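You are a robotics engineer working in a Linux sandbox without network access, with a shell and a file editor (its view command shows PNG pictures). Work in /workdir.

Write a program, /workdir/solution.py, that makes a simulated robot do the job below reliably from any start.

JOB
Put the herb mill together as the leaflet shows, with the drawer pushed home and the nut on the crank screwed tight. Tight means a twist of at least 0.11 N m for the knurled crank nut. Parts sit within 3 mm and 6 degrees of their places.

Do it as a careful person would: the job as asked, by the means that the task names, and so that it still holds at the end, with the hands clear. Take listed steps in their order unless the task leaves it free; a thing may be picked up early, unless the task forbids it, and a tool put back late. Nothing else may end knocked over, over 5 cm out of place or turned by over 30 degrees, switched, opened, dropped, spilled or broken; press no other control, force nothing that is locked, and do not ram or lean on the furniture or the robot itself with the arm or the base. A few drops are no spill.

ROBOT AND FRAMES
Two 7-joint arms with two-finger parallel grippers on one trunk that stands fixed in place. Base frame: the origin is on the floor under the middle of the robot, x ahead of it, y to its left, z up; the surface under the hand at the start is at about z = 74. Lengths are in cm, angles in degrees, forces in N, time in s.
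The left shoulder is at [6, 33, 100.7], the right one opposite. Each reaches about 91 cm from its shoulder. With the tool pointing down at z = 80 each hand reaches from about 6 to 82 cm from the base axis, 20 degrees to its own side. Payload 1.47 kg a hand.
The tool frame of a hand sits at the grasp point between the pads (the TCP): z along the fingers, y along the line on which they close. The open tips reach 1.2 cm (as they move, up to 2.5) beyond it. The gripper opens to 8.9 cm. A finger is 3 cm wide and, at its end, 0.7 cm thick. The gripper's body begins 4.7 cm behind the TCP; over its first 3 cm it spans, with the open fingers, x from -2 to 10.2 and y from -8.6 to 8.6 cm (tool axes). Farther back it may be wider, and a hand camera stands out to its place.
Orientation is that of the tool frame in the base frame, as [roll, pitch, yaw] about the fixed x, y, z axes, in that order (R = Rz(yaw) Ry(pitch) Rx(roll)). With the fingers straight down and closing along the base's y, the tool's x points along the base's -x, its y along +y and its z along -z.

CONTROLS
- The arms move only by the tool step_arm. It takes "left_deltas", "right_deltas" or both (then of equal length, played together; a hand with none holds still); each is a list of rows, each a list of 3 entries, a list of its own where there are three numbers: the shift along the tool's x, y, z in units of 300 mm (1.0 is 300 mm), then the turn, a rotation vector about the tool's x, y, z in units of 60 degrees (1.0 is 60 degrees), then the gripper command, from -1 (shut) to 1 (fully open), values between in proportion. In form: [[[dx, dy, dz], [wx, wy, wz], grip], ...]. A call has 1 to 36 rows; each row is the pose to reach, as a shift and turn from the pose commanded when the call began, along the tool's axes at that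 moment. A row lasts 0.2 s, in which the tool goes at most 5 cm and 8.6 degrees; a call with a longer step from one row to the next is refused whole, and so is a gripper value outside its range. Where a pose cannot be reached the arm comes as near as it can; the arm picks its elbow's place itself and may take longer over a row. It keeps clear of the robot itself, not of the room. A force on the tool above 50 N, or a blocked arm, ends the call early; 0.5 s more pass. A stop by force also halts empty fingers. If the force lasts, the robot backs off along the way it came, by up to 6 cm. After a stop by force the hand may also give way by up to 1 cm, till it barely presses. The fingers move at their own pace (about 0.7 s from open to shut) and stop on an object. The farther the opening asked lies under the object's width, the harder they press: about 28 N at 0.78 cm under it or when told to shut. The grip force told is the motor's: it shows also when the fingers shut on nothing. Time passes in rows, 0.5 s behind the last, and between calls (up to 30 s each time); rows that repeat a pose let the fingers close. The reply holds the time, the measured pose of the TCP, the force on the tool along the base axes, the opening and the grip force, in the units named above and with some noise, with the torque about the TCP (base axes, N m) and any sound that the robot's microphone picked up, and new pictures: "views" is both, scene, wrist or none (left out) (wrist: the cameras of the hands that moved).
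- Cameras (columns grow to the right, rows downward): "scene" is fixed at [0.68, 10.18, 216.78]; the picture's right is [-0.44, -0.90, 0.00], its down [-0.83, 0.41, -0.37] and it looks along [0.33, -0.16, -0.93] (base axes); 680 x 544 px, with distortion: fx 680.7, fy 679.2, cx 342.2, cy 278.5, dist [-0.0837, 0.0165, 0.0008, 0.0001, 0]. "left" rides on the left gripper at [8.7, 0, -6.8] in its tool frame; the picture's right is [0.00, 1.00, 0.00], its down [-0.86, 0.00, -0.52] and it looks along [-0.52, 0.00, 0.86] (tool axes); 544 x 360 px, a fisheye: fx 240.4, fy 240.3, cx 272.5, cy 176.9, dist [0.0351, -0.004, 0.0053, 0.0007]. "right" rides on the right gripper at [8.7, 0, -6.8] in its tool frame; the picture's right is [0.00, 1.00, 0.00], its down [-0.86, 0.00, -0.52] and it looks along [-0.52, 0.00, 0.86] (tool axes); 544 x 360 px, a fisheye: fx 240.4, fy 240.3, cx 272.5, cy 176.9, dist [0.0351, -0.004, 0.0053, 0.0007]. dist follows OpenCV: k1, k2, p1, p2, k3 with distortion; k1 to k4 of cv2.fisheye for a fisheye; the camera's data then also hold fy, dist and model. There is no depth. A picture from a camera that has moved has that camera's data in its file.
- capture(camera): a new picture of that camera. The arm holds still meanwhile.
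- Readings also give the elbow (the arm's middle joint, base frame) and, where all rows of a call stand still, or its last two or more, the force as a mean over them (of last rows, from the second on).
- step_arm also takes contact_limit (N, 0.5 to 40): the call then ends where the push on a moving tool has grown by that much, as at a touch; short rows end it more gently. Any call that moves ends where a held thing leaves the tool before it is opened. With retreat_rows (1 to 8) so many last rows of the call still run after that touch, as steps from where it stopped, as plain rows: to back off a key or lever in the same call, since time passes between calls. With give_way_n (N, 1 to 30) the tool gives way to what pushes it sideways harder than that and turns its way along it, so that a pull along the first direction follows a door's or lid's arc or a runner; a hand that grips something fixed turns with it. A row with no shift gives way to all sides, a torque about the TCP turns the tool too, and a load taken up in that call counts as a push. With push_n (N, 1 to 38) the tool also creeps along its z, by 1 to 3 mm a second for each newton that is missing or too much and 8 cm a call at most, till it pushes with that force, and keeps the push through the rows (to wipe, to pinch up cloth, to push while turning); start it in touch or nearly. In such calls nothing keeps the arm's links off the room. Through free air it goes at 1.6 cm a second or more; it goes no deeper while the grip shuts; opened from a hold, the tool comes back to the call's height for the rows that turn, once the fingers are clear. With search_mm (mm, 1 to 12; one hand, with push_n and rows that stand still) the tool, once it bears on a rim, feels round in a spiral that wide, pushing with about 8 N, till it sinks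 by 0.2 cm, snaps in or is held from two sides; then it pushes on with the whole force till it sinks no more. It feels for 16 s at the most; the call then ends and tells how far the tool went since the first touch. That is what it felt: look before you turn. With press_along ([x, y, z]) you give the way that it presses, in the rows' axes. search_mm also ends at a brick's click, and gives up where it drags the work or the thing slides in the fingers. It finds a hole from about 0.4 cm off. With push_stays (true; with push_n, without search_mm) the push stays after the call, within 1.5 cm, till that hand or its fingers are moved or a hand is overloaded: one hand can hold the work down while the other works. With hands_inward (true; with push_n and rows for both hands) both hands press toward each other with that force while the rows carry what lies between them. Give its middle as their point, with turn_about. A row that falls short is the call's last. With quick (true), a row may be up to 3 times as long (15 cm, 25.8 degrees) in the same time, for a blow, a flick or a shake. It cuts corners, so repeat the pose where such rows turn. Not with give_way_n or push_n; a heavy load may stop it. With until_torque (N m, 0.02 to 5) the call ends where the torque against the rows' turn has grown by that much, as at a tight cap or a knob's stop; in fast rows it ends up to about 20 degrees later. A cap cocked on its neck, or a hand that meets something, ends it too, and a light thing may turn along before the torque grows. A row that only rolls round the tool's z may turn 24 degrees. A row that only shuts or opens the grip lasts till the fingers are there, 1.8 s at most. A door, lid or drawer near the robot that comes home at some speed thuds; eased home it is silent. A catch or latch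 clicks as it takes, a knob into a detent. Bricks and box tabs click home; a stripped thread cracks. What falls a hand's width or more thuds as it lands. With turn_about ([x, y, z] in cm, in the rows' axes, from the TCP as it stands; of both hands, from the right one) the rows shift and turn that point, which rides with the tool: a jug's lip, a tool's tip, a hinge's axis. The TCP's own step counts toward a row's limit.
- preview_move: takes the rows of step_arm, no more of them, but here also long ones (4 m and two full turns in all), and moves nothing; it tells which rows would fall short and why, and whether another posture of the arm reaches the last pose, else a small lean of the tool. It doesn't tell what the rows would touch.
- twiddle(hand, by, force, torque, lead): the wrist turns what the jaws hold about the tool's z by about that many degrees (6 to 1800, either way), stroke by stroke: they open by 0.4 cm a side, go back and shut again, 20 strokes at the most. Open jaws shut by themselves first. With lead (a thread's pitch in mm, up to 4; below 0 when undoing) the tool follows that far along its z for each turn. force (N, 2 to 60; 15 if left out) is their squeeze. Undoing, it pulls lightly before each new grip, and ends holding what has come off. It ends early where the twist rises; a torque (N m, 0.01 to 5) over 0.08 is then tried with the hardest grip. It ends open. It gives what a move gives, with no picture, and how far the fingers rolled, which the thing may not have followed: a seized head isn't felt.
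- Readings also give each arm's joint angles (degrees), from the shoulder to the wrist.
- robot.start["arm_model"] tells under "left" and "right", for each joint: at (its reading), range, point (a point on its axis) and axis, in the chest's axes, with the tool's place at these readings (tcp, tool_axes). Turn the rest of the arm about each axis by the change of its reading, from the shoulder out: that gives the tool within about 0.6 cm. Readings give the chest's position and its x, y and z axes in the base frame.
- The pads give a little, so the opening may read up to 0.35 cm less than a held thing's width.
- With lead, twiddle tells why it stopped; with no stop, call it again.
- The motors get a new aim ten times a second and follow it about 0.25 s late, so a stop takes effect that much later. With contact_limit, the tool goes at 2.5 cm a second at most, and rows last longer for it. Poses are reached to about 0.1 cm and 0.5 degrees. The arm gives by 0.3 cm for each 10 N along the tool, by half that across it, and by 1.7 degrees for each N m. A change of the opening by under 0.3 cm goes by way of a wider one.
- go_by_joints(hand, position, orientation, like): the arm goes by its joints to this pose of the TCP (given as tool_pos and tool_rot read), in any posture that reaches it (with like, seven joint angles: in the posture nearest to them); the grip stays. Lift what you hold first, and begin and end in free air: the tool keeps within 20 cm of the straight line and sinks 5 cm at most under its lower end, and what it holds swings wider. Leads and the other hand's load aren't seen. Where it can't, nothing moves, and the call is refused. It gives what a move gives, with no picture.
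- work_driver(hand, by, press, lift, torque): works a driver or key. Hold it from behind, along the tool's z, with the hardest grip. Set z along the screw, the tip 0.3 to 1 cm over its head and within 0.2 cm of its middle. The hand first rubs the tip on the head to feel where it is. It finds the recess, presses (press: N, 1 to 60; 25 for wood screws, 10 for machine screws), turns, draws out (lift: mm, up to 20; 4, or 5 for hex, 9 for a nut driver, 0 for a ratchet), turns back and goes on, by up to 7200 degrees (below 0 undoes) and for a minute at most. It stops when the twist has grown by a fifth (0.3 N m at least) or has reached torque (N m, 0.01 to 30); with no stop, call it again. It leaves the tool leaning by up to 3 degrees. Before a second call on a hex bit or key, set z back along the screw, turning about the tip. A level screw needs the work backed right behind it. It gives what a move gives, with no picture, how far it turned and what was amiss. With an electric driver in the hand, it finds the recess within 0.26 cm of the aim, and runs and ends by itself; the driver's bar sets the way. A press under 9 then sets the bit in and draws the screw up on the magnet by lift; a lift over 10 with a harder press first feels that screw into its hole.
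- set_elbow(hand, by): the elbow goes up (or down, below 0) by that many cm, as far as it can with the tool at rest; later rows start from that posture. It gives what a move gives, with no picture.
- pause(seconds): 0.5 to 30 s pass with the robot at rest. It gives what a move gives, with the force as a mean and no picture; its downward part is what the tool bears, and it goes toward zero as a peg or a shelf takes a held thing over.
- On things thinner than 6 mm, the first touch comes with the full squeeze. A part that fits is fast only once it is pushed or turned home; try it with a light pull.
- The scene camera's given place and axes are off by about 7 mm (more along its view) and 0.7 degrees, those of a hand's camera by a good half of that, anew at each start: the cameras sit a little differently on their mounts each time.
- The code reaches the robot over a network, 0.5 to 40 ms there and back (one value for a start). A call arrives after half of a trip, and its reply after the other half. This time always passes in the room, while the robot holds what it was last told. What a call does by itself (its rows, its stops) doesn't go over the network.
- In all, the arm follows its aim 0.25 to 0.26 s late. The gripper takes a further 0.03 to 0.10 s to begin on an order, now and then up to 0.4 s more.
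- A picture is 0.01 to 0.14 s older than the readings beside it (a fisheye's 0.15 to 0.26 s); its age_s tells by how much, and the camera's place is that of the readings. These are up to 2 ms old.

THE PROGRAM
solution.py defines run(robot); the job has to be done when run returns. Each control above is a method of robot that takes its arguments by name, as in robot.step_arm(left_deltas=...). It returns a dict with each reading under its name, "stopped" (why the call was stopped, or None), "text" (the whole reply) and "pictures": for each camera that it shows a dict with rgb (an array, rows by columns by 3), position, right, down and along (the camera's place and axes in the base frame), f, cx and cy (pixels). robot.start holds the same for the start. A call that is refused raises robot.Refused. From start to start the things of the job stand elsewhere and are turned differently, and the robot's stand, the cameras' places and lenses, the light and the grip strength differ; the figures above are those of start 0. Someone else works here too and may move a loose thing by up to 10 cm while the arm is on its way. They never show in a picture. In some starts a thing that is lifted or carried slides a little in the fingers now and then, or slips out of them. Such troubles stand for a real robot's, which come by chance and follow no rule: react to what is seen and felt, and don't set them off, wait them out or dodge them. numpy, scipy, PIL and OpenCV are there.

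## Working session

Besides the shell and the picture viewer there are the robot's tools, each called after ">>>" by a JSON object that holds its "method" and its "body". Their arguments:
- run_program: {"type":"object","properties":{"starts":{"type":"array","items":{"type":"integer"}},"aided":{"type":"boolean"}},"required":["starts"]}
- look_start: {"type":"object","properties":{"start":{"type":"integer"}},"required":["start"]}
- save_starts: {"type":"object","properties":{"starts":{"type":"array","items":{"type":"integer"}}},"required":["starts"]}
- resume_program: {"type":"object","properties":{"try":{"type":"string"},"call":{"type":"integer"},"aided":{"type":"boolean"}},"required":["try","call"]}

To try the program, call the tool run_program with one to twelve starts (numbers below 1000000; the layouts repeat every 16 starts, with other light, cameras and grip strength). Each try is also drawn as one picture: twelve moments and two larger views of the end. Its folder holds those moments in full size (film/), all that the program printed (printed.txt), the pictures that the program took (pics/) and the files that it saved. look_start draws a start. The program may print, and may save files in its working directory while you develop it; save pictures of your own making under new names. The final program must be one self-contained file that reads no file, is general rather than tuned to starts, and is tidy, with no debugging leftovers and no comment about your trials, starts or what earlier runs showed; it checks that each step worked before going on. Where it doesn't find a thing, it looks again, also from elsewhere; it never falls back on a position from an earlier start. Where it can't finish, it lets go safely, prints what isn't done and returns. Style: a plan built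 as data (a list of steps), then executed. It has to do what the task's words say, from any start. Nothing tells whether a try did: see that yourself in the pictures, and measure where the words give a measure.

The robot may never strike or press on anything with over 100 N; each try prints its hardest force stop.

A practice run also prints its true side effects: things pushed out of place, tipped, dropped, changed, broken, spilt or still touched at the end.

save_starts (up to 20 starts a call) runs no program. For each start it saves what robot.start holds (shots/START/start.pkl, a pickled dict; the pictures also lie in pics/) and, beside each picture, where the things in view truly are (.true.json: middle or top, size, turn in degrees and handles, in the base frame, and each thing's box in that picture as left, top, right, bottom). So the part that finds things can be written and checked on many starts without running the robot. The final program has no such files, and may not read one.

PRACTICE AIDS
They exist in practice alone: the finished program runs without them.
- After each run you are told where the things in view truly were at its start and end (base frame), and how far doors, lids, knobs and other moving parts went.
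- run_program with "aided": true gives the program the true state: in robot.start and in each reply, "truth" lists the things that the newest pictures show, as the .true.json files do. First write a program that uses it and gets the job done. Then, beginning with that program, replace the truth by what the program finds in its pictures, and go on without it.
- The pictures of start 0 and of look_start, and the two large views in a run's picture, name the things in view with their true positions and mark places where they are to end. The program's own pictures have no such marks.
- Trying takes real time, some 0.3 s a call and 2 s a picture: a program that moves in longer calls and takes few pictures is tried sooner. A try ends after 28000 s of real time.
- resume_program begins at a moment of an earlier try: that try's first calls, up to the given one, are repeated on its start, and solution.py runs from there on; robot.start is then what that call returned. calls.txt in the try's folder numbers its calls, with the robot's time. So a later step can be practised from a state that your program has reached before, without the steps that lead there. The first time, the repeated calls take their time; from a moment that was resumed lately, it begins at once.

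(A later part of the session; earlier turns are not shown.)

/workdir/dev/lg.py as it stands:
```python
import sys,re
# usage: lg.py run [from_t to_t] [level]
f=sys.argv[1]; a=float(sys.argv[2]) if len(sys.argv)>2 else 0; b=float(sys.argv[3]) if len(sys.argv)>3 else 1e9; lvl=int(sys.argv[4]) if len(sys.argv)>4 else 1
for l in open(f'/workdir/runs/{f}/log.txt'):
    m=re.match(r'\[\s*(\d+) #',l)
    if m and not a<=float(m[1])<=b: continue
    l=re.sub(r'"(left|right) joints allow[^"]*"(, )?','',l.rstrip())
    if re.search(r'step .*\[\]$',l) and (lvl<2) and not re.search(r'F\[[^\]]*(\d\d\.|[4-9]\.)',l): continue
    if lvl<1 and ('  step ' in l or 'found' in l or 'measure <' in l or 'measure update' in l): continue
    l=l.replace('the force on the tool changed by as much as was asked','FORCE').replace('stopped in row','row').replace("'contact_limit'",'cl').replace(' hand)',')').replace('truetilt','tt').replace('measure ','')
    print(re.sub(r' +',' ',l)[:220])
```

```bash
cd /workdir && cat src/5_scene.py
```

```text
# ---------------------------------------------------------------------------------------- scene

# The doubt about a pose in a fit: three shifts and three turns.
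FLAT, FREE = (0.5, 0.5, 0, 0, 0, 5), (0.5, 0.5, 0.4, 6, 6, 5)
NEAR, SLIDING = (0.03, 0.03, 0.02, 0.5, 0.5, 0.5), (0.3, 0.03, 0.4, 0.5, 5, 0.5)
SEARCH_ORDER = (SPINDLE, DRAWER, HOPPER, COVER, CRANK, RING, NUT)
LABEL = np.array([[[x, -5.47, z] for x in xs for z in (7.6, 7.95, 8.3)]
                  for xs in ((-3.1, -2, -1, 1, 2, 3.1), (-4.9, -4.6, -4.3, 4.3, 4.6, 4.9))])


def is_flat(pose):
    return tilt_of(pose) < 0.1


def stamp(heights, points):
    np.maximum.at(heights, cells_of(points), points[:, 2])


def area_of(points, margin=0.0):
    """The cells of the table under the convex hull of some points."""
    area = np.zeros(GRID, np.uint8)
    cv2.fillConvexPoly(area, cv2.convexHull(np.stack(cells_of(points)[::-1], axis=-1).astype(np.int32)), 1)
    return cv2.dilate(area, disc(margin)) > 0


def label_evidence(views, body):
    """Above zero if the brass label that marks the front is on the -y face, below if that face is plain."""
    points, evidence = place(body, LABEL), 0.0
    for view in views:
        sight = origin(view.eye) - points.mean(axis=(0, 1))
        weight = 30 * (-(sight @ body[:3, 1]) / norm(sight) - 0.2) / norm(sight)
        if weight > 0 and view.shows(points.reshape(-1, 3)).all():
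            colours = view.colours(view.project(points)).mean(axis=1)
            label, beside = colours @ [1, 1, -2] / (colours.sum(axis=1) + 30)
            evidence += weight * (label - beside - 0.06)
    return evidence


class Scene:
    """What has been seen of the table and the things on it."""

    def __init__(self):
        self.poses = {}
        self.seated = {}
        self.fallen = {}
        self.boards = []
        self.stand = None
        self.complete = False
        self.ground = np.full(GRID, TABLE, np.float32)
        self.table = np.ones(GRID, bool)
        self.bare = np.zeros(GRID, bool)

    def pose(self, name):
        """Loose things are kept in the base frame, seated parts in the body's."""
        return self.poses[BODY] @ self.seated[name] if name in self.seated else self.poses[name]

    def seat(self, name, pose):
        self.poses.pop(name, None)
        self.seated[name] = inverse(self.poses[BODY]) @ pose

    def forget(self, name):
        self.poses.pop(name, None)
        self.seated.pop(name, None)

    def lose(self, name, pose):
        """Notes that a part lies in some unknown way near a pose."""
        self.fallen[name] = place(pose, SHAPES[name].middle)

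    def loose(self):
        return [name for name in self.poses if name != BODY]

    def mill(self):
        return [BODY, *self.seated]

    def movable(self):
        """Everything but a spindle that waits in its stand: there is no other place to put that."""
        return [name for name in self.poses if name != SPINDLE] + list(self.seated)

    def things(self, without=()):
        things = [(SHAPES[name], self.pose(name)) for name in [*self.poses, *self.seated] if name not in without]
        return things if self.stand is None else things + [(STAND, self.stand)]

    def heights(self, margin, without=()):
        """The top of everything on the table, widened by a margin."""
        heights = self.ground.copy()
        for shape, pose in self.things(without):
            stamp(heights, place(pose, shape.skin(0.2)))
        return cv2.dilate(heights, disc(margin))

    def ceiling(self):
        """What a travelling hand stays above. Parts not yet found may be anywhere."""
        return np.maximum(self.heights(2.0), np.float32(TABLE + (0 if self.complete else TALLEST_PART)))

    def map_table(self, views):
        """Finds the table top, the wall beside it, the leaflet and the two boards."""
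        overview = Overview(views, [place(pose, shape.points) for shape, pose in self.things(self.loose())])
        foreign = overview.foreign()
        wood = cv2.morphologyEx(np.uint8(foreign < 0.3), cv2.MORPH_OPEN, disc(1))
        _, patches, sizes, _ = cv2.connectedComponentsWithStats(wood)
        if len(sizes) < 2:
            raise Setback("the table top is not in view")
        self.bare = patches == 1 + sizes[1:, cv2.CC_STAT_AREA].argmax()
        self.table = area_of(CELLS[self.bare])
        self.ground = np.full(GRID, TABLE, np.float32)
        self.map_wall()
        self.map_leaflet(overview, foreign)
        self.map_boards(overview)

    def map_boards(self, overview):
        found = overview.search_shape(BOARD, [standing(0, 0, yaw) for yaw in range(0, 180, 3)], self.table, 2)
        self.boards = [fit(overview.views, BOARD, pose, FLAT, (4, 3, 2))[0] for score, pose in found if score > 0.5]
        for board in self.boards:
            outside = (np.abs(place(inverse(board), CELLS)) - BOARD.high)[..., :2].max(axis=-1)
            self.ground[outside < 0.1] = TABLE + BOARD_RIM
            self.ground[outside < -0.6] = TABLE + BOARD_FLOOR

    def map_wall(self):
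        rows = np.flatnonzero((np.abs(CELLS[:, 0, 0] - 60) < 16) & self.table.any(axis=1))
        edge = np.polyfit(CELLS[rows, 0, 0], [CELLS[row, self.table[row], 1].max() for row in rows], 1)
        self.ground[CELLS[..., 1] > np.maximum(np.polyval(edge, CELLS[..., 0]), 56)] = TABLE + 40

    def map_leaflet(self, overview, foreign):
        """The leaflet stands behind the work and leans back. Its foot has wood in front and at both ends."""
        chart = np.pad(2 * foreign - 1, BORDER)
        sheet = [(x, y, 0) for x in (0.5, 1.5, 3) for y in range(-20, 21, 2)]
        around = [(-x, y, 0) for x, y, _ in sheet] + [(x, y, 0) for x in (-1, 0, 1) for y in (-23, -22, 22, 23)]
        opposite = -chart

        def terms(pose):
            return [(chart, p[:2]) for p in place(pose, sheet)] + [(opposite, p[:2]) for p in place(pose, around)]

        allowed = self.table & (CELLS[..., 0] > 70)
        for score, foot in overview.search([standing(0, 0, yaw) for yaw in range(-20, 21, 2)], terms, allowed, 1):
            if score > 0.5:
                x, y, _ = np.moveaxis(place(inverse(foot), CELLS), -1, 0)
                under = (np.abs(y) < 22) & (x > -0.5)
                self.ground[under] = TABLE + np.minimum(2 * x[under] + 2, 27)

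    def search_body(self, views):
        """Where the body roughly stands. Its turn is known up to quarter turns, unless it was seen before."""
        starts = [standing(0, 0, yaw) for yaw in range(0, 90, 5)]
        for score, body in Overview(views).search_shape(SHAPES[BODY], starts, self.table, 1):
            if score > 0.24:
                before = yaw_of(self.poses.get(BODY, body))
                return body @ turn(z=90 * round(wrap(before - yaw_of(body)) / 90))
        return None

    def best_turn(self, name, views, pose, covers):
        """Turns a nearly round thing about its axis till its small features match."""
        detail, turns = DETAILS[name]
        trials = [fit(views, detail, pose @ turn(z=by), (0, 0, 0, 0, 0, 3), (2,),
                      [*covers, (SHAPES[name], pose @ turn(z=by))], pose) for by in turns]
        return max(trials, key=lambda trial: trial[1])[0]

    def measure(self, name, views, pose, slack, reaches=(5, 3, 2, 2), pivot=None, held=()):
        """Fits one thing to the views, minding what stands in front of it. Returns its pose and support."""
        covers = [(shape, at) for shape, at in [*self.things([name]), *held] if norm(origin(at) - origin(pose)) < 25]
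        pivot = shift(*place(pose, SHAPES[name].middle)) if pivot is None else pivot
        return fit(views, SHAPES[name], pose, slack, reaches, covers, pivot)

    def in_plain_sight(self, name, view):
        """Whether a thing is near, seen from well above and not behind another."""
        points, eye = place(self.pose(name), SHAPES[name].points[::5]), origin(view.eye)
        sight = eye - points.mean(axis=0)
        seen = view.shows(points)
        for shape, at in self.things([name]):
            seen &= ~shape.hides(place(inverse(at), points), place(inverse(at), eye))
        return seen.mean() > 0.7 and norm(sight) < 40 and sight[2] > 0.65 * norm(sight)

    def over_body(self):
        return area_of(place(self.pose(BODY), Box(5.45, 5.45, 0).corners()))

    def lay_flat(self, name, pose):
        """The pose in which a part stands on the table, a board or its stand."""
        ground = self.ground[cells_of(place(pose, SHAPES[name].middle))] - TABLE
        floor = STAND_FLOOR if name == SPINDLE else BOARD_FLOOR if ground > 0.4 else 0
        return standing(*origin(pose)[:2], yaw_of(pose), TABLE + floor)

    def clashes(self, name, pose):
        skin = place(pose, SHAPES[name].skin(0.4))
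        return any(shape.holds(place(inverse(at), skin), 0.1).mean() > 0.03
                   for shape, at in self.things([name]) if shape is not STAND or name != SPINDLE)

    def match(self, name, views, pose):
        """Fits a part freely, and standing flat if that is as good. Returns (support, pose)."""
        middle = place(pose, [SHAPES[name].middle])
        views = sorted((view for view in views if view.shows(middle)[0]),
                       key=lambda view: norm(origin(view.eye) - middle[0]))[:4]
        if not views:
            return 0.0, pose
        pose, support = self.measure(name, views, pose, FREE, (4, 3, 2, 2))
        flat = self.lay_flat(name, pose)
        if tilt_of(pose) < 15 and abs(pose[2, 3] - flat[2, 3]) < 1.5:
            level = tilt_of(pose) < 2.5 and abs(pose[2, 3] - flat[2, 3]) < 0.45
            flat, flat_support = self.measure(name, views, flat, FLAT, (2, 2))
            if flat_support > support - (0.15 if level else 0.05):
                return max(support, flat_support), flat
        return support, pose

    def find_part(self, name, overview, area, hints):
        """The best match for a part that stands about upright in an area, as (support, pose)."""
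        shape = SHAPES[name]
        yaws = np.arange(0, 360, 80 / norm(shape.high - shape.low)) if name in (DRAWER, CRANK) else (0,)
        floors = (STAND_FLOOR,) if name == SPINDLE else (0, BOARD_FLOOR)
        starts = [lying(name, np.eye(4), 0, 0, yaw, TABLE + floor) for yaw in yaws for floor in floors]
        found = [pose for _, pose in overview.search_shape(shape, starts, area, 10) if not self.clashes(name, pose)]
        matches = [self.match(name, overview.views, pose) for pose in hints + found[:4]]
        return max(matches, key=lambda match: match[0], default=(0.0, None))

    def start_hunt(self, name, views):
        """Edges on the leaflet, the wall, the stand and the rims of the boards tell nothing about a lost part."""
        rims = cv2.morphologyEx(self.ground, cv2.MORPH_GRADIENT, disc(0.25)) > 0.1
        dull = rims | (self.ground > TABLE + 2) | (cv2.erode(np.uint8(self.table), disc(2)) == 0)
        ignored = [np.c_[CELLS[dull][:, :2], np.minimum(self.ground[dull], TABLE + 27)]]
        ignored += [] if self.stand is None else [place(self.stand, STAND.skin(0.2))]
        strays = [Strays(view, self.things([name]), np.vstack(ignored)) for view in views]
        return Hunt(SHAPES[name], strays, self.heights(0.25, [name]))

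    def suspects(self, name, views):
        """The few spots at which the views show most signs of something unknown."""
        hunt, density = self.start_hunt(name, views), np.zeros(GRID)
        area = self.table & (cv2.dilate(self.ground, disc(2)) < TABLE + 2)
        density[area] = hunt.density(area)
        peaks = np.argwhere((density == cv2.dilate(density, disc(5))) & (density > 0.01))
        peaks = sorted(map(tuple, peaks), key=lambda cell: -density[cell])[:3]
        return [np.r_[CELLS[cell][:2], hunt.heights[cell] + 1.5] for cell in peaks]

    def hunt(self, name, views, point, radius):
        """The likeliest poses of a part near a point, however it lies or leans, as (score, support, pose)."""
        shape, things, hunt = SHAPES[name], self.things([name]), self.start_hunt(name, views)
        area = norm((CELLS - point)[..., :2]) < radius
        poses = hunt.search(area, [np.eye(4), *PARTS[name].fallen], 5)
        if self.over_body()[cells_of(point)]:
            poses += seats_of(name, self.pose(BODY))
        if name == SPINDLE and self.stand is not None and norm((origin(self.stand) - point)[:2]) < radius:
            poses.append(self.stand)
        if name == RING:
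            poses += [pose @ shift(z=2 * shape.middle[2]) @ UPSIDE_DOWN for pose in poses[:1]]
            poses = [self.best_turn(RING, views, self.match(RING, views, pose)[1], things) for pose in poses]
        matches = [self.match(name, views, pose) for pose in poses]
        return sorted(((hunt.score_of(pose), support, pose) for support, pose in matches), key=lambda hit: -hit[0])

    def note(self, name, pose):
        """Enters a part that has been found, be it loose, in its stand or in its seat."""
        self.poses[name] = pose
        self.fallen.pop(name, None)
        if name != NUT and tilt_of(pose) < 10 and norm(origin(pose) - place(self.pose(BODY), PARTS[name].seat)) < 0.3:
            self.seat(name, pose)
        elif name == SPINDLE and is_flat(pose):
            self.square_with_board()

    def square_with_board(self):
        """The spindle's square is too small to make out. In its stand it is taken to be square with the board."""
        x, y, z = origin(self.poses[SPINDLE])
        board = min(self.boards, key=lambda pose: norm(origin(pose) - (x, y, z)), default=np.eye(4))
        self.stand = self.poses[SPINDLE] = standing(x, y, yaw_of(board), z)

    def find_parts(self, views):
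        """Finds the upright loose parts anew. Returns the names of those not found.

        Of the parts that have fallen, only the spindle cannot be mistaken for upright when it is not.
        """
        earlier = {name: self.poses.pop(name) for name in self.loose()}
        overview = Overview(views, [place(pose, shape.points) for shape, pose in self.things() if shape is not STAND])
        area = self.table & (self.ground < TABLE + 2) & ~self.over_body()
        sought = [name for name in SEARCH_ORDER if name not in self.seated]
        for name in (name for name in sought if name not in self.fallen or name == SPINDLE):
            support, pose = self.find_part(name, overview, area, [earlier[name]] if name in earlier else [])
            if support > 0.5:
                self.note(name, pose)
        return [name for name in sought if name not in self.poses]
```

```bash
cd /workdir && cat src/4_arms.py src/1_core.py
```

```text
# ----------------------------------------------------------------------------------------- arms

SHOULDER = {"left": np.array([6.0, 33.0, 100.7]), "right": np.array([6.0, -33.0, 100.7])}
UPPER_ARM, FOREARM, FOREARM_CRANK, HAND_LENGTH, WRIST_OFFSET = 29.8, 35.1, 12.8, 24.7, 7.6
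LEAST_STRETCH, MOST_STRETCH, LEAST_BEND, MOST_TWIST, MOST_CROSSING = 22, 62.8, 12, 125, 20
REST = {hand: shift(56, 44 * SIDE[hand], 103) @ pointing() for hand in HANDS}
REST_JOINTS, WIDEST_ELBOW = [-12, 6, 0, 99, 0, 75, -12], 46
SHORT = "the arm does not reach that far"


def bearing(hand, point):
    return heading(point - SHOULDER[hand])


def nearest_hand(point):
    return min(HANDS, key=lambda hand: norm(point - SHOULDER[hand]))


def twist(hand, tool):
    """How far the camera is turned from the direction in which the arm stretches."""
    return wrap(yaw_and_lean(tool)[0] - bearing(hand, origin(tool)))


def wrist_of(hand, tool):
    """The line from the shoulder to the wrist."""
    arm = origin(tool) - HAND_LENGTH * tool[:3, 2] - SHOULDER[hand]
    across = arm - (arm @ tool[:3, 2]) * tool[:3, 2]
    return arm - WRIST_OFFSET * across / norm(across)


def reachable(hand, tool, spare=0.0):
    """Whether the arm gets there with its elbow up and its wrist well bent, so that it keeps its posture."""
    wrist = wrist_of(hand, tool)
    stretch = norm(wrist)
    if not LEAST_STRETCH < stretch < MOST_STRETCH - spare or SIDE[hand] * tool[1, 3] < -MOST_CROSSING:
        return False
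    inner = np.arccos((stretch ** 2 + FOREARM ** 2 - UPPER_ARM ** 2) / (2 * stretch * FOREARM))
    slope = np.arcsin(wrist[2] / stretch) - inner - np.radians(FOREARM_CRANK)
    below = np.sin(slope) * towards(heading(wrist)) - np.cos(slope) * UP
    return angle_between(tool[:3, 2], below) < 90 - LEAST_BEND and abs(twist(hand, tool)) < MOST_TWIST


def between(start, goal, step, swing):
    """The poses along the shortest way from start to goal."""
    line, rotation = origin(goal) - origin(start), turn_of(inverse(start) @ goal)
    count = int(np.ceil(max(norm(line) / step, norm(rotation) / swing, 1)))
    return [shift(*t * line) @ start @ turn(*t * rotation) for t in np.arange(1, count + 1) / count]


class Arms:
    """Moves the two hands by absolute poses and keeps their latest readings."""

    def __init__(self, robot):
        self.robot = robot
        self.reading = robot.start
        self.aim = {hand: self.pose(hand) for hand in HANDS}
        self.grip = {hand: FULL_OPENING for hand in HANDS}

    def pose(self, hand):
        roll, pitch, yaw = self.reading[f"{hand}_tool_rot"]
        return shift(*self.reading[f"{hand}_tool_pos"]) @ turn(z=yaw) @ turn(y=pitch) @ turn(x=roll)

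    def width(self, hand):
        return self.reading[f"{hand}_grip_width"]

    def sweep(self, hand, goal):
        """The poses from here to a goal, with the wrist turning the way round that its range allows."""
        start, wrist = self.aim[hand], SIDE[hand] * self.reading[f"{hand}_joint angles"][6]
        yaw = wrist + wrap(twist(hand, start) - wrist) + bearing(hand, origin(start))
        roll = twist(hand, goal) + bearing(hand, origin(goal)) - yaw
        lean = yaw_and_lean(start)[1]
        line, tipping = origin(goal) - origin(start), yaw_and_lean(goal)[1] - lean
        count = int(np.ceil(max(norm(line) / 3, np.hypot(norm(tipping), abs(roll) + norm(tipping) / 3) / 8, 1)))
        return [shift(*origin(start) + t * line) @ pointing(yaw + t * roll, lean + t * tipping)
                for t in np.linspace(0, 1, count + 1)]

    def play(self, paths, **options):
        """Runs one list of poses for each hand given. Returns why it ended early, or None."""
        count = max(len(path) for path in paths.values())
        for first in range(0, count, 36):
            rows = {}
            for hand, path in paths.items():
                poses = [path[min(i, len(path) - 1)] for i in range(first, min(first + 36, count))]
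                grip = float(np.clip(2 * self.grip[hand] / FULL_OPENING - 1, -1, 1))
                steps = [inverse(self.aim[hand]) @ pose for pose in poses]
                rows[f"{hand}_deltas"] = [[(origin(step) / 30).tolist(), (turn_of(step) / 60).tolist(), grip]
                                          for step in steps]
            self.reading = self.robot.step_arm(**rows, **options)
            ends = {hand: path[min(first + 36, len(path)) - 1] for hand, path in paths.items()}
            errors = [inverse(end) @ self.pose(hand) for hand, end in ends.items()]
            short = "out of reach" in self.reading["text"] and any(
                norm(origin(error)) > 0.5 or norm(turn_of(error)) > 2 for error in errors)
            stopped = self.reading["stopped"] or (SHORT if short else None)
            yielded = "push_n" in options or "give_way_n" in options
            self.aim.update({hand: self.pose(hand) for hand in paths} if stopped or yielded else ends)
            if stopped:
                return stopped
        return None

    def move(self, hand, goal, step=3.0, swing=8.0, hold=0, **options):
        return self.play({hand: between(self.aim[hand], goal, step, swing) + hold * [goal]}, **options)

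    def nudge(self, hand, by, **options):
        return self.move(hand, shift(*by) @ self.aim[hand], **options)

    def set_grip(self, hand, width):
        self.grip[hand] = width
        self.play({hand: [self.aim[hand]]})

    def home_in(self, hand, goal, lever=(0, 0, 0), loose=np.zeros(3)):
        """Repeats small moves until a point that rides with the tool is in place, except along loose."""
        for _ in range(4):
            self.move(hand, goal, step=1.5)
            error = place(self.pose(hand), lever) - place(goal, lever)
            error -= loose * (error @ loose)
            if norm(error) < 0.05:
                break
            self.aim[hand] = shift(*error * 0.6) @ self.aim[hand]

    def twiddle(self, hand, **options):
        self.reading = self.robot.twiddle(hand=hand, **options)
        self.aim[hand], self.grip[hand] = self.pose(hand), self.width(hand)
        return self.reading["stopped"]

    def winding(self, hand):
        """How far the upper arm has rolled away from its resting posture."""
        return abs(self.reading[f"{hand}_joint angles"][2])

    def tuck_elbow(self, hand):
        if SIDE[hand] * self.reading[f"{hand}_elbow"][1] > WIDEST_ELBOW:
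            self.reading = self.robot.set_elbow(hand=hand, by=10)

    def straighten(self, hand):
        """Gives a resting arm its resting posture back."""
        if self.winding(hand) > 20:
            self.reading = self.robot.go_by_joints(hand=hand, position=origin(REST[hand]).tolist(),
                                                   orientation=[180, 0, 0], like=REST_JOINTS)
            self.aim[hand] = self.pose(hand)
"""Puts the herb mill together with two arms and their hand cameras.

Lengths are in cm, angles in degrees and forces in N. A pose is a 4 x 4 matrix in the base frame.
The job is the list PLAN at the end of this file; run() executes it step by step.
"""
from contextlib import suppress
from dataclasses import dataclass, replace
from functools import lru_cache
from itertools import product

import cv2
import numpy as np
from scipy.spatial.transform import Rotation

TABLE = 74.0
HANDS = ("left", "right")
SIDE = {"left": 1, "right": -1}
OTHER = {"left": "right", "right": "left"}
UP = np.array([0.0, 0.0, 1.0])


class Setback(Exception):
    """A step did not work out. The plan looks at the table again and repeats the step."""


# ---------------------------------------------------------------------------------------- poses

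def shift(x=0.0, y=0.0, z=0.0):
    pose = np.eye(4)
    pose[:3, 3] = x, y, z
    return pose


def turn(x=0.0, y=0.0, z=0.0):
    """The pose that turns by a rotation vector."""
    pose = np.eye(4)
    pose[:3, :3] = cv2.Rodrigues(np.radians(np.array([x, y, z], float)))[0]
    return pose


def turn_of(pose):
    return np.degrees(cv2.Rodrigues(np.ascontiguousarray(pose[:3, :3]))[0].ravel())


def inverse(pose):
    back = np.eye(4)
    back[:3, :3] = pose[:3, :3].T
    back[:3, 3] = -pose[:3, 3] @ pose[:3, :3]
    return back


def place(pose, points):
    return np.asarray(points, float) @ pose[:3, :3].T + pose[:3, 3]


def origin(pose):
    return pose[:3, 3]


def norm(vectors):
    return np.linalg.norm(vectors, axis=-1)


def wrap(angle, period=360):
    return (angle + period / 2) % period - period / 2


def heading(vector):
    return np.degrees(np.arctan2(vector[1], vector[0]))


def towards(angle):
    return np.array([np.cos(np.radians(angle)), np.sin(np.radians(angle)), 0.0])


def angle_between(a, b):
    return np.degrees(np.arccos(np.clip(a @ b, -1, 1)))


def standing(x, y, yaw=0.0, z=TABLE):
    return shift(x, y, z) @ turn(z=yaw)


def yaw_of(pose):
    return heading(pose[:3, 0])


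def tilt_of(pose):
    return angle_between(pose[:3, 2], UP)


def pointing(yaw=0.0, lean=(0.0, 0.0, 0.0)):
    """A tool that points down with its camera towards yaw, then leans by a level rotation vector."""
    return turn(*lean) @ turn(z=yaw) @ turn(x=180)


def leaning(angle, bearing):
    """The lean that swings the fingers of such a tool towards a bearing."""
    return angle * towards(bearing - 90)


def yaw_and_lean(tool):
    axis = np.cross(-UP, tool[:3, 2])
    lean = axis / max(norm(axis), 1e-9) * angle_between(tool[:3, 2], -UP)
    return yaw_of(turn(*-lean) @ tool), lean
```

```bash
cd /workdir && cat src/2b_parts.py && cat dev/lq.sh && W=260 dev/lq.sh 021_start146 60 130
```

```text
# ---------------------------------------------------------------------------- the mill and the hand

BODY, DRAWER, RING, SPINDLE = "body", "drawer", "ring burr", "spindle"
HOPPER, COVER, CRANK, NUT = "hopper", "cover", "crank", "nut"

COLLAR = Lathe([(2.78, 9), (2.78, 9.7)], [(2.35, 9), (2.35, 9.7)], slot=0.5)
LUGS = Box((2.2, 2.85), 0.35, (0, 0.58)), Box((-2.85, -2.2), 0.35, (0, 0.58))

# Each origin is at the foot. The body's mouth and the drawer's knob face -y, the crank's arm is along x.
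SHAPES = {
    BODY: Shape(Box(6.58, 6.58, (0, 1.1)), Box(5.18, 5.18, (1.1, 7)), Box(5.45, 5.45, (7, 9)), COLLAR),
    DRAWER: Shape(Box(3.6, (-3.66, -2.91), (0, 4.4)), Box(2.42, (-2.91, 5.55), (0, 0.37)),
                  Box((2.42, 2.8), (-2.91, 6.1), (0, 3.88)), Box((-2.8, -2.42), (-2.91, 6.1), (0, 3.88)),
                  Box(2.42, (5.55, 6.1), (0, 3.88)),
                  Lathe([(0.48, 3.66), (0.48, 4.72), (0.98, 4.73), (0.98, 6.07)], pose=shift(z=2.15) @ turn(x=90))),
    RING: Shape(Lathe([(2.25, 0), (2.25, 2.2)], [(1.58, 0), (1.77, 2.2)]), *LUGS),
    SPINDLE: Shape(Lathe([(0.48, 0), (0.48, 2)]), Lathe([(1.45, 2), (1.45, 2.2), (0.7, 4.1)]),
                   Lathe([(0.58, 4.1), (0.58, 10.74)]), Box(0.41, 0.41, (10.74, 11.67)),
                   Lathe([(0.38, 11.67), (0.38, 12.85), (0.3, 12.96)])),
    HOPPER: Shape(Lathe([(2.67, 0), (2.67, 1.45), (3, 2.6), (3, 5.6)],
                        [(2.42, 0), (2.42, 0.9), (1.85, 0.91), (1.85, 1.04), (2.38, 1.39), (2.75, 2.6), (2.75, 5.6)])),
    COVER: Shape(Lathe([(2.6, 0), (2.6, 0.57), (3, 0.58), (3, 1.08), (1.31, 1.09), (1.31, 2.44)],
                       [(0.61, 0), (0.61, 2.44)])),
    CRANK: Shape(Box(1.08, (0.48, 1.08), (0, 0.9)), Box(1.08, (-1.08, -0.48), (0, 0.9)),
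                 Box((0.48, 1.08), 0.48, (0, 0.9)), Box((-1.08, -0.48), 0.48, (0, 0.9)), Box((1.08, 8), 0.72, (0, 0.3)),
                 Lathe([(1, 0.3), (1.2, 1), (1.2, 3.3), (0.8, 3.8)], pose=shift(x=7.35))),
    NUT: Shape(Lathe([(1, 0), (1, 0.49), (1.4, 0.5), (1.4, 1.47), (1.22, 1.79)])),
}
STAND = Shape(Lathe([(2.6, -0.2), (2.6, 2)]))
BOARD_FLOOR, BOARD_RIM, STAND_FLOOR, BODY_TOP, TALLEST_PART = 0.8, 1.1, 1.0, 9.0, 14.0
BOARD = Shape(Box(13.5, 10, (0, BOARD_RIM)))

# The small features that tell how a thing is turned, and the turns to try.
DETAILS = {BODY: (Shape(COLLAR), (0, 90)), RING: (Shape(*LUGS), range(0, 180, 6))}
DEPTHS = (0.45, 0.15)


@dataclass(frozen=True)
class Grip:
    """A way to take a part: the spot in its own frame that lies between the pads, and the yaws about it."""
    spot: tuple
    width: float
    opening: float
    yaws: tuple = tuple(range(0, 360, 15))
    fits: bool = True

    def tool(self, yaw=0, lean=0, aside=0, depth=DEPTHS[0]):
        """The tool's pose in the part's frame, with the finger tips at some depth beyond the spot."""
        return shift(*self.spot) @ turn(z=yaw) @ turn(y=lean) @ turn(x=180) @ shift(aside, 0, depth - tip(self.width))


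@dataclass(frozen=True)
class Part:
    """How a part goes into the mill, in the body's frame, and how it may lie after a fall.

    It begins to enter lead_in before its seat. Within last_gap of the seat it is past every rim.
    """
    seat: tuple
    lead_in: float
    last_gap: float
    yaws: tuple
    grips: tuple
    fallen: tuple = ()
    lean: float = 0
    twists: tuple = ()
    way: tuple = (0, 0, -1)
    nose: tuple = (0, 0, 0)


ROUND, SQUARELY = tuple(range(0, 360, 45)), (0, 90, 180, 270)
ON_SIDE, UPSIDE_DOWN = turn(x=90), turn(x=180)
PARTS = {
    DRAWER: Part((0, -2.29, 2.2), 9.3, 0.3, (0,),
                 (Grip((0, -1.2, 1.95), 5.6, 8, (90, 270)), Grip((0, 5.83, 2.25), 0.55, 3, (0, 180), fits=False)),
                 (turn(y=90), turn(y=-90), UPSIDE_DOWN), way=(0, 1, 0), nose=(0, 6.1, 0)),
    RING: Part((0, 0, 9), 1.0, 0.35, (0, 180), (Grip((0, 0, 1.35), 4.5, 7),),
               (ON_SIDE, UPSIDE_DOWN), twists=(3, -3, 7, -7)),
    SPINDLE: Part((0, 0, 7), 2.6, 0.8, ROUND,
                  (Grip((0, 0, 8.95), 1.2, 3.6), Grip((0, 0, 6.5), 1.2, 3),
                   Grip((0, 0, 0.3), 1, 3, fits=False), Grip((0, 0, 11.4), 1.1, 3, fits=False)),
                  (turn(x=95.7),), lean=70),
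    HOPPER: Part((0, 0, 10.2), 1.3, 0.45, ROUND, (Grip((0, 0, 3.65), 6, 8.4),), (ON_SIDE, UPSIDE_DOWN)),
    COVER: Part((0, 0, 15.2), 5.1, 0.3, ROUND, (Grip((0, 0, 1.75), 2.6, 5), Grip((0, 0, 0.83), 6, 8.4, fits=False)),
                (turn(x=141), UPSIDE_DOWN)),
    CRANK: Part((0, 0, 17.75), 2.5, 0.45, SQUARELY,
                (Grip((0, 0, 0.6), 2.2, 4.7, (0, 180)), Grip((7.35, 0, 1.95), 2.4, 5, fits=False)),
                (ON_SIDE, turn(x=-90), turn(y=160)), twists=(12, -12, 25, -25, 40)),
    NUT: Part((0, 0, 18.68), 1.7, 0.2, ROUND, (Grip((0, 0, 1), 2.8, 5),), (ON_SIDE, UPSIDE_DOWN)),
}


def seats_of(name, body):
    return [body @ shift(*PARTS[name].seat) @ turn(z=yaw) for yaw in PARTS[name].yaws]


def resting(name, pose, level=TABLE):
    """A pose moved up or down till the part touches a level."""
    return shift(z=level - place(pose, SHAPES[name].points)[:, 2].min()) @ pose


def lying(name, attitude, x, y, yaw, level=TABLE):
    """The pose in which a part rests in some attitude with its middle over a point."""
    return resting(name, standing(x, y, yaw) @ attitude @ shift(*-SHAPES[name].middle), level)


FULL_OPENING = 8.9


def tip(width):
    """How far the finger tips reach beyond the TCP at an opening."""
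    return float(np.interp(width, [0.35, 1.46, 3, 4.5, 6, 7.46, 8.9], [2.48, 2.54, 2.5, 2.35, 2.1, 1.74, 1.24]))


def finger_blocks(width):
    """Both fingers with their linkage, in the tool frame."""
    half, end = width / 2, tip(width)
    sizes = [(1.5, 0.8, (end - 3.3, end)), (1.6, 2.0, (end - 4.8, end - 3.3)), (1.7, 4.2, (-4.7, end - 4.8))]
    return [Box(x, sorted((side * half, side * (half + thick))), z) for x, thick, z in sizes for side in (1, -1)]


@lru_cache(maxsize=None)
def hand_cloud(width):
    """Points all over the fingers, knuckles, palm, camera and wrist, in the tool frame."""
    body = (Box(2.2, 5.3 + 0.4 * width, (-9, -3.4)), Box((-5, 4), 5.5, (-17, -7.7)),
            Box((3, 10.8), 3, (-12.5, -5.5)), Box(5, 5, (-24, -17)))
    return np.vstack([Shape(box).skin(0.6) for box in finger_blocks(width)] + [Shape(box).skin(1.1) for box in body])
#!/bin/bash
# lq.sh run t0 t1 [level]
python3 /workdir/dev/lg.py $1 $2 $3 ${4:-1} | grep -v " found \|STEP survey\|STEP recover\|go_b \|genexpr\|set_e" | sed 's/\] *[0-9#]* *\] /] /; s/ err \[/ e[/; s/ goal \[[^]]*\] \[[^]]*\]//' | cut -c1-${W:-150}
[ 78 #34] body [60.49 0.11 74. ] 82.2 e[-0.01 0.01 -0. 0.19] tt 0
[ 78 #34] STEP slide_drawer_in real 211
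[ 102 #36] update crank 0.80 [48.48 2.35 74. ] yaw 94.7 tilt 0.0 moved [-0.01 0.02 0. ] e[-0.04 0.04 0. -0.29] tt 0
[ 102 #36] STEP set_aside crank real 237
[ 108 #38] update crank 0.64 [48.45 2.35 74. ] yaw 94.7 tilt 0.0 moved [-0.03 -0. -0. ] e[-0.07 0.04 0. -0.28] tt 0
[ 115 #44] PICK crank False left lean 0 twist 4 w 2.36 e[-0.01 -0.04 -0. 0.8 ] tt 0
[ 115 #44] PUT crank [ 30.13 -19.23 74. ] 0
[ 117 #45] step make_room/set_aside/put_down {} l [37.86 -6.62 80.19] F[-0.4, 0.3, 1.1] w0.0 ['row 10 (left): the force on the tool passed its limit at 50 N (the readings are from after the stop)']
[ 118 #46] slide the drawer into the body: the crank slipped out of the fingers
```

```bash
cd /workdir && cat dev/ik.py && cat dev/fake.py && cat dev/all.sh
```

```text
from off import *
st=pickle.load(open('/workdir/shots/0/start.pkl','rb')); AM=st['arm_model']
class Arm:
    def __init__(s,h):
        m=AM[h]; s.h=h; J=m['joints'] if 'joints' in m else None
        s.at=np.array(m['at']); s.p=np.array(m['point'],float); s.a=np.array(m['axis'],float); s.a/=norm(s.a)[:,None]
        s.T0=np.eye(4); s.T0[:3,3]=m['tcp']; A=np.array(m['tool_axes']).T; u,_,v=np.linalg.svd(A); s.T0[:3,:3]=u@v; s.C=shift(0,0,100.7)
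    def fk(s,q):
        T=s.C.copy(); P=[];A=[]
        for p,a,d in zip(s.p,s.a,q-s.at):
            P.append(place(T,p)); A.append(T[:3,:3]@a); T=T@shift(*p)@turn(*a*d)@shift(*-p)
        return T@s.T0,np.array(P),np.array(A)
    def ik(s,q,G,W=np.ones(7),k=0):
        q=np.array(q,float)
        for it in range(6):
            T,P,A=s.fk(q); e=np.r_[(origin(G)-origin(T))/100,np.radians(turn_of(G@inverse(T)))]
            if norm(e)<2e-4: break
            J=np.vstack([np.cross(A,(origin(T)-P)/100).T,A.T])*W
            q+=np.degrees(W*(J.T@np.linalg.solve(J@J.T+1e-5*np.eye(6),e)))
        return q
ARM={h:Arm(h) for h in HANDS}
if __name__=='__main__':
    L=pickle.load(open('/workdir/runs/015_start0/rec.pkl','rb')); last=L[0][2]
    for i,(n,k,r) in enumerate(L[:180]):
        if n=='step_arm':
            for h in HANDS:
                if h+'_deltas' in k and len(k[h+'_deltas'])>8 and 'contact_limit' not in k:
                    q=np.array(last[h+'_joint angles']); B=ARM[h].fk(q)[0]
                    for a,b,g in k[h+'_deltas']: q=ARM[h].ik(q,B@shift(*np.array(a)*30)@turn(*np.array(b)*60))
                    print(i,h,np.round(last[h+'_joint angles']),np.round(r[h+'_joint angles']),np.round(q-r[h+'_joint angles']),np.round(ARM[h].fk(q)[1][3]-r[h+'_elbow']))
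        if 'left_elbow' in r: last=r
"""kinematic stand-in: vision replaced by truth"""
from off import *
import off, copy, traceback
from scipy.spatial.transform import Rotation as Rot
from ik import ARM
SC={}
for k in (0,1): SC.update(pickle.load(open(f'/tmp/scenes{k}.pkl','rb')))
SC={int(d.split('start')[1])%16:v for d,v in SC.items()}
cal=pickle.load(open('/tmp/cal.pkl','rb'))
LENS=dict(f=240.4,fy=240.3,cx=272.5,cy=176.9,dist=[0.0351,-0.004,0.0053,0.0007])
class Refused(Exception): pass
DROP=float(os.environ.get('DROP',0)); TUMBLE=float(os.environ.get('TUMBLE',.5))
class Fake:
    Refused=Refused
    def __init__(s,lay,seed=0,verbose=False):
        s.D,s.T=SC[lay]; s.rng=np.random.default_rng(seed+100*lay); s.verbose=verbose
        s.P={n:p.copy() for n,p in s.D['poses'].items()}; s.P[BODY]=true_pose(BODY,s.T)
        if is_flat(s.P[RING]): s.P[RING]=true_pose(RING,s.T)
        st=pickle.load(open(f'/workdir/shots/{lay}/start.pkl','rb'))
        s.tool={h:pose_of(st,h) for h in HANDS}; s.aim=dict(s.tool); s.w={h:8.9 for h in HANDS}; s.hold={}; s.t=0; s.calls=0; s.pics=0; s.notes=[]; s.turned=0; s.on=set(); s.drops=0; s.shoved=None; s.fall=1e9; s.minsep=99
        s.q={h:ARM[h].ik(np.array(st[h+'_joint angles']),s.tool[h]) for h in HANDS}; s.ey=(0,''); s.qmax=np.zeros(7); s.gos=0; s.side=(0,'')
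        if seed: s.displace()
        s.start=s.reply(None)
    def displace(s):
        n=s.rng.choice([DRAWER,RING,HOPPER,COVER,CRANK,NUT,BODY])
        S=Scene(); S.__dict__.update(s.D); S.poses=s.P
        for _ in range(200):
            p=shift(*s.rng.uniform(3,10)*towards(s.rng.uniform(0,360)))@s.P[n]@turn(z=s.rng.uniform(-25,25)); pts=place(p,SHAPES[n].points); g=S.ground[cells_of(pts)]
            if g.max()==g.min()<75 and (S.heights(0.5,[n])[cells_of(pts)]<75).all() if setattr(S,'complete',True) is None else 0:
                if S.table[cells_of(pts)].all() and (n!=BODY or g.max()==74): s.P[n]=standing(*origin(p)[:2],yaw_of(p),g.max()); s.note(f'displaced {n}',False); return
    def context(s):
        tag=sys._getframe(); names=[]
        while tag: names.append(tag.f_code.co_name); tag=tag.f_back
        return names
    def scene(s):
        S=Scene(); S.__dict__.update(s.D); S.poses=s.P; S.seated={}; S.complete=True; return S
    def settle(s,n):
        p=s.P[n]
        if norm((origin(p)-origin(s.P[BODY]))[:2])<(8 if n==DRAWER else 1) or tilt_of(p)<1:
            if tilt_of(p)<1: s.P[n]=standing(*origin(p)[:2],yaw_of(p),p[2,3])
            return
        mid=place(p,SHAPES[n].middle); att=min([np.eye(4),*PARTS[n].fallen],key=lambda a:abs(tilt_of(a)-tilt_of(p))+(0 if n not in (CRANK,DRAWER) else angle_between(a[2,:3],p[2,:3])))
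        yaw=min(range(0,360,2),key=lambda y:angle_between((turn(z=y)@att)[:3,2],p[:3,2])+(0 if n not in (CRANK,DRAWER) and tilt_of(att)>1 else angle_between((turn(z=y)@att)[:3,0],p[:3,0])))
        s.P[n]=lying(n,att,*mid[:2],yaw,s.D['ground'][cells_of(mid)])
        if tilt_of(att)<.1: s.P[n]=standing(*origin(s.P[n])[:2],yaw_of(s.P[n]),s.D['ground'][cells_of(mid)])
        s.note(f'settled {n} from tilt {tilt_of(p):.0f} to {tilt_of(s.P[n]):.0f}')
    def drop(s,n):
        s.drops+=1; S=s.scene(); H=S.heights(0.0,[n]); mid=place(s.P[n],SHAPES[n].middle)
        A=PARTS[n].fallen*(n!=DRAWER); att=np.eye(4) if n!=SPINDLE and (not A or s.rng.random()>TUMBLE) else A[s.rng.integers(len(A))]
        for k in range(999):
            xy=mid[:2]+s.rng.normal(size=2)*(1.5+k*.05); p=lying(n,att,*xy,s.rng.uniform(0,360)); pts=place(p,SHAPES[n].points); g=H[cells_of(pts)]
            if g.max()==g.min()<75 and S.table[cells_of(pts)].all():
                s.P[n]=shift(z=g.max()-74)@p
                if tilt_of(att)<.1: s.P[n]=standing(*origin(p)[:2],yaw_of(p),g.max())
                s.note(f'dropped {n} at {origin(s.P[n]).round()} tilt {tilt_of(att):.0f}'); return
    def note(s,m,bad=True):
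        if m not in s.notes[-3:]: s.notes.append(m)
        if s.verbose: print(f'[{s.t:.0f}]',m)
    def reply(s,stopped,text=''):
        r=dict(time=s.t,stopped=stopped,text=text)
        for h in HANDS:
            r[h+'_tool_pos']=origin(s.tool[h]).tolist(); r[h+'_tool_rot']=Rot.from_matrix(s.tool[h][:3,:3]).as_euler('xyz',degrees=True).tolist(); r[h+'_grip_width']=s.w[h]; r[h+'_joint angles']=s.q[h].tolist(); r[h+'_elbow']=ARM[h].fk(s.q[h])[1][3].tolist()
            r[h+'_ft_force']=[0,0,0]; r[h+'_ft_torque']=[0,0,0]
        return r
    def capture(s,camera): s.pics+=1; s.t+=.5; return dict(pictures={camera:dict(rgb=np.zeros((360,544,3),np.uint8),**LENS)})
    def things(s,skip):
        return [(n,SHAPES[n],p) for n,p in s.P.items() if n not in skip]+[('stand',STAND,s.D['stand'])]
    def collide(s,h,careful):
        held=s.hold.get(h); cl=place(s.tool[h],hand_cloud(round(s.w[h],1)))
        tag=sys._getframe(); names=[]
        while tag: names.append(tag.f_code.co_name); tag=tag.f_back
        ctx='/'.join(n for n in names[::-1] if hasattr(Job,n))
        if os.environ.get('FAST'): return ctx
        for what,pts in [('hand',cl)]+([(held[0],place(s.P[held[0]],SHAPES[held[0]].skin(.4)))] if held else []):
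            if (s.D['ground'][cells_of(pts)]-pts[:,2]).max()>(0.02 if what=='hand' else .45): s.note(f'HIT {h} {what} ground in {ctx}')
            for n,sh,p in s.things([held[0]] if held else []):
                if what!='hand' and (careful or (n=='stand' and what==SPINDLE) or not names.count('travel')): continue
                if norm(pts-origin(p)).min()<15 and sh.holds(place(inverse(p),pts),-.08).any():
                    if n==BODY and 'draw_body' in ctx and 'travel' not in ctx or n==DRAWER and 'push_drawer' in ctx and 'travel' not in ctx: continue
                    if ctx.endswith('shove') and n==s.shoved: continue
                    s.note(f'HIT {h} {what} {n} in {ctx}')
        o=place(s.tool[OTHER[h]],hand_cloud(round(s.w[OTHER[h]],1)))[::9]
        if norm(origin(s.tool['left'])-origin(s.tool['right']))<45:
            from scipy.spatial import cKDTree
            d=cKDTree(o).query(cl[::5])[0].min(); s.minsep=min(s.minsep,d)
            if d<1: s.note(f'HANDS {d:.0f} in {ctx}')
        return ctx
    def step_arm(s,left_deltas=None,right_deltas=None,**o):
        s.calls+=1; R={h:r for h,r in (('left',left_deltas),('right',right_deltas)) if r}; base=dict(s.aim); stopped=None; text=''
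        for h,r in R.items():
            assert 1<=len(r)<=36; prev=np.eye(4)
            for a,b,g in r:
                p=shift(*np.array(a)*30)@turn(*np.array(b)*60); d=inverse(prev)@p; rv=turn_of(d); prev=p
                if norm(origin(d))>5 or norm(rv)>(24 if norm(rv[:2])<.01 else 8.6): raise Refused(f'step too long {origin(d)} {rv}')
        for i in range(len(next(iter(R.values())))):
            dt=.2
            for h,r in R.items():
                a,b,g=r[i]; p=base[h]@shift(*np.array(a)*30)@turn(*np.array(b)*60); d=origin(p)-origin(s.tool[h])
                if 'contact_limit' in o: dt=max(dt,norm(d)/2.5)
                if norm(wrist_of(h,p))>63.8: text='out of reach'; s.note(f'FAR {h} {norm(wrist_of(h,p)):.0f} '+s.collide(h,1))
                if abs(twist(h,p))>170 and s.calls>2: s.note(f'TWIST {h} '+s.collide(h,1))
                held=s.hold.get(h)
                if held:
                    n,rel=held; q=p@rel
                    if 'contact_limit' in o:
                        onmill=norm((origin(q)-origin(s.P[BODY]))[:2])<1 and n!=DRAWER
                        floor=TABLE+(PARTS[n].seat[2]+(.82 if n==NUT else 0)) if onmill else 75 if n==SPINDLE and tilt_of(q)<5 else s.D['ground'][cells_of(origin(q))]
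                        low=q[2,3] if tilt_of(q)<1 else place(q,SHAPES[n].points)[:,2].min()
                        if low<floor and d[2]<-.01: p=shift(z=floor-low)@p; stopped='force'
                        if n==NUT and onmill and d[2]>0 and s.turned>100: p=s.tool[h]; stopped='force'
                    if n==NUT and norm((origin(q)-origin(s.P[BODY]))[:2])<1:
                        by=turn_of(inverse(s.tool[h])@p)[2]; s.turned+=by
                        if s.turned>2300 and 'until_torque' in o: stopped='torque'
                        if s.turned>2600 and 'until_torque' not in o: s.P[CRANK]=shift(*origin(s.P[CRANK]))@turn(z=yaw_of(s.P[CRANK])-by)
                    s.P[n]=p@rel
                s.tool[h]=s.aim[h]=p; want=(g+1)/2*8.9
                if held and ('contact_limit' not in o) and s.P[held[0]][2,3]>TABLE+3 and 'travel' in s.context(): s.fall-=1
                if held and want>s.w[h]: del s.hold[h]; s.w[h]=want; s.settle(held[0])
                elif held and s.fall<0: del s.hold[h]; s.w[h]=0; s.drop(held[0]); stopped='left the tool'
                elif not held:
                    if want<s.w[h]-.01 and len(r)==1:
                        for n in list(PARTS)[::-1]:
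                            for gr in sorted(PARTS[n].grips,key=lambda g:-g.width):
                                loc=place(inverse(s.P[n]),place(p,(0,0,tip(gr.width))))
                                if norm(loc-gr.spot)<1.25 and want<gr.width<s.w[h] and h not in s.hold: s.hold[h]=(n,inverse(p)@s.P[n]); s.w[h]=gr.width; s.t+=.7; s.fall=s.rng.integers(3,16) if s.rng.random()<DROP and s.drops<3 else 1e9
                    if h not in s.hold: s.w[h]=want
                ctx=s.collide(h,'contact_limit' in o); s.follow(h,ctx)
                if ctx.endswith('draw_body') and abs(d[2])<.01 and not o and norm(d)<.61 and len(r)>2:
                    s.pushed=getattr(s,'pushed',0)+norm(d)
                    if s.pushed>1.3: s.P[BODY]=shift(*d)@s.P[BODY]
                if ctx.endswith('descend') and 'contact_limit' in o: s.pushed=0
                if ctx.endswith('shove') and 'contact_limit' in o:
                    s.pushed+=norm(d)
                    if s.pushed>1: s.P[s.shoved]=shift(*d)@s.P[s.shoved]
                if ctx.endswith('push_drawer_home') and 'contact_limit' in o and abs(d[2])<.01:
                    y=place(inverse(s.P[BODY]),origin(p))[1]+7.55
                    if y>-2.29: s.tool[h]=s.aim[h]=shift(*(-2.29-y)*s.P[BODY][:3,1])@p; y=-2.29; stopped='force'
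                    s.P[DRAWER]=s.P[BODY]@shift(0,max(y,place(inverse(s.P[BODY]),origin(s.P[DRAWER]))[1]),2.2)
            s.t+=dt
            if stopped: break
        s.t+=.5
        return s.reply(stopped,text)
    def follow(s,h,ctx):
        s.q[h]=q=ARM[h].ik(s.q[h],s.tool[h]); P=ARM[h].fk(q)[1]
        if s.calls<3: return
        s.qmax=np.maximum(s.qmax,np.abs(q))
        if h=='left': s.ey=max(s.ey,(P[3][1],ctx))
        n=np.cross(UP,P[4]-SHOULDER[h]); s.side=max(s.side,(abs((P[3]-SHOULDER[h])@n/norm(n)),ctx))
        if s.verbose>1: print(h,ctx,origin(s.tool[h]),q.round(),P[3].round())
    def go_by_joints(s,hand,position,orientation,like):
        G=shift(*position)@turn(z=orientation[2])@turn(y=orientation[1])@turn(x=orientation[0]); q=np.array(like,float)
        for p in between(ARM[hand].fk(q)[0],G,3,8): q=ARM[hand].ik(q,p)
        if s.verbose: print('GO',hand,s.q[hand].round(),q.round())
        s.t+=1+np.abs(q-s.q[hand]).max()/40; s.q[hand]=q; s.tool[hand]=s.aim[hand]=G; s.gos+=1; s.calls+=1
        return s.reply(None)
    def set_elbow(s,hand,by):
        q=s.q[hand]; W=np.ones(7)
        for _ in range(200):
            T,P,A=ARM[hand].fk(q); J=np.vstack([np.cross(A,(origin(T)-P)/100).T,A.T]); n=np.linalg.svd(J)[2][-1]
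            z=[ARM[hand].fk(q+k*n)[1][3][2] for k in (-2,0,2)]; k=int(np.argmax(z))
            if k==1: break
            q=ARM[hand].ik(q+2*(k-1)*n,s.tool[hand])
        if s.verbose: print('ELBOW',hand,s.q[hand].round(),q.round())
        s.q[hand]=q; s.t+=2; s.gos+=100; return s.reply(None)
    def twiddle(s,hand,**o): s.t+=10; s.turned=3000; s.hold.pop(hand,None); s.w[hand]=3.6; return s.reply('the twist at the wrist rose to the torque asked for')
F=None
def measure(self,name,views,pose,slack,reaches=(5,3,2,2),pivot=None,held=()):
    p=F.P[name]; vis=any(v.shows(place(p,SHAPES[name].points)).mean()>.25 for v in views)
    if not vis: F.note(f'UNSEEN {name} {max(v.shows(place(p,SHAPES[name].points)).mean() for v in views):.2f} in {sys._getframe(1).f_code.co_name} {[x[0] for x in F.hold.values()]}')
    if name in (HOPPER,COVER,NUT) and tilt_of(p)<.1 and tilt_of(pose)<.1: p=standing(*origin(p)[:2],yaw_of(pose),p[2,3])
    if name==CRANK and abs(wrap(yaw_of(p)-yaw_of(pose)))>12: return pose,.1
    return (p.copy(),.8) if norm(origin(p)-origin(pose))<1.6 else (pose,.1)
def map_table(self,views):
    for k in ('ground','table','bare','boards'): setattr(self,k,F.D[k])
    F.t+=2.5
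def find_parts(self,views):
    F.t+=12
    for n in PARTS:
        self.poses.pop(n,None)
        if n not in self.seated and n not in self.fallen: self.poses[n]=F.P[n].copy()
    if SPINDLE in self.poses and is_flat(self.poses[SPINDLE]): self.square_with_board()
    return [n for n in PARTS if n not in self.poses and n not in self.seated]
def hunt(self,name,views,point,radius):
    F.t+=8; return [(.4,.8,F.P[name].copy()) if norm((place(F.P[name],SHAPES[name].middle)-point)[:2])<radius else (0,.1,np.eye(4))]
Scene.suspects=lambda s,name,v:[place(F.P[name],SHAPES[name].middle)+(2,2,0)]
Scene.hunt=hunt; Scene.measure=measure; Scene.map_table=map_table; Scene.find_parts=find_parts; Scene.search_body=lambda s,v:F.P[BODY].copy(); Scene.best_turn=lambda s,n,v,p,c:p
off.fit=lambda views,shape,pose,*a,**k:(F.P[BODY].copy(),.8)
off.label_evidence=lambda v,b:float(b[:3,0]@F.P[BODY][:3,0])
def go(lay,seed=0,verbose=False):
    global F
    F=Fake(lay,seed,verbose); off.print=lambda m:F.note('> '+m); t=time.time(); log=[]
    for k in ('pick','draw_body','put_down','shove'):
        if not hasattr(Job,'_'+k):
            setattr(Job,'_'+k,getattr(Job,k))
    def pick(s,name,goals,fitting):
        r=s._pick(name,goals,fitting)
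        if r: log.append(f"{name[:3]}{'' if fitting else '~'}{s.held.hand[0].upper()}"+(f"{tilt_of(turn(x=180)@s.held.tool):.0f}" if tilt_of(turn(x=180)@s.held.tool)>1 else ''))
        return r
    def draw(s,site,hand,a,b): log.append(f'push{hand[0].upper()}{norm(origin(site)-origin(s.scene.pose(BODY))):.0f}'); return s._draw_body(site,hand,a,b)
    def shove(s,name):
        h,a,b=plan_shove(s.scene,name); log.append(f'SHOVE{h[0].upper()}{tilt_of(turn(x=180)@a):.0f}'); F.shoved=name; s._shove(name); F.shoved=None
    if not hasattr(Job,'_insert'): Job._insert=Job.insert; Job._let_go=Job.let_go
    failed=set()
    def insert(s,seat,lead):
        n=s.held.name
        if os.environ.get('FAIL') and n not in failed and 'put_down' not in F.context(): failed.add(n); raise Setback('test')
        return s._insert(seat,lead)
    def let_go(s):
        if s.held: log.append('LETGO-'+s.held.name)
        s._let_go()
    Job.insert=insert; Job.let_go=let_go
    Job.shove=shove; Job.pick=pick; Job.draw_body=draw
    try: run(F)
    except Exception: F.note(traceback.format_exc())
    B=F.P[BODY]; e=max(norm(origin(F.P[n])-place(B,PARTS[n].seat)) for n in PARTS)
    print(f'L{lay} s{seed} t={F.t:.0f} calls={F.calls} pics={F.pics} cpu={time.time()-t:.0f} err={e:.2f} crank={wrap(yaw_of(F.P[CRANK])-yaw_of(B)):.0f} site=({B[0,3]:.0f},{B[1,3]:.0f}) sep={F.minsep:.0f}',' '.join(log))
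    print(f'      elbow y {F.ey[0]:.0f} {F.ey[1]} | side {F.side[0]:.0f} {F.side[1]} | qmax {F.qmax.round()} gos {F.gos}')
    for m in F.notes[:24]:
        if 'put together' not in m: print('      ',m)
    sys.stdout.flush()
if __name__=='__main__':
    for seed in eval(sys.argv[2]) if len(sys.argv)>2 else [0]:
        for lay in eval(sys.argv[1]): go(lay,seed,int(sys.argv[3]) if len(sys.argv)>3 else 0)
#!/bin/bash
cd /workdir/dev
A="${2:-range(16)}"
(OMP_NUM_THREADS=1 python3 fake.py "list($A)[0::2]" "${1:-[0]}" > /tmp/f0.txt 2>&1 & OMP_NUM_THREADS=1 python3 fake.py "list($A)[1::2]" "${1:-[0]}" > /tmp/f1.txt 2>&1; wait); cat /tmp/f0.txt /tmp/f1.txt | grep -v "HANDS 1 in tighten\|: test$\|elbow y\|slipped out of the fingers$" | sed 's/slide_drawer_in/sdi/g; s/bring\///g; s/\/travel//g' | cut -c1-300
```

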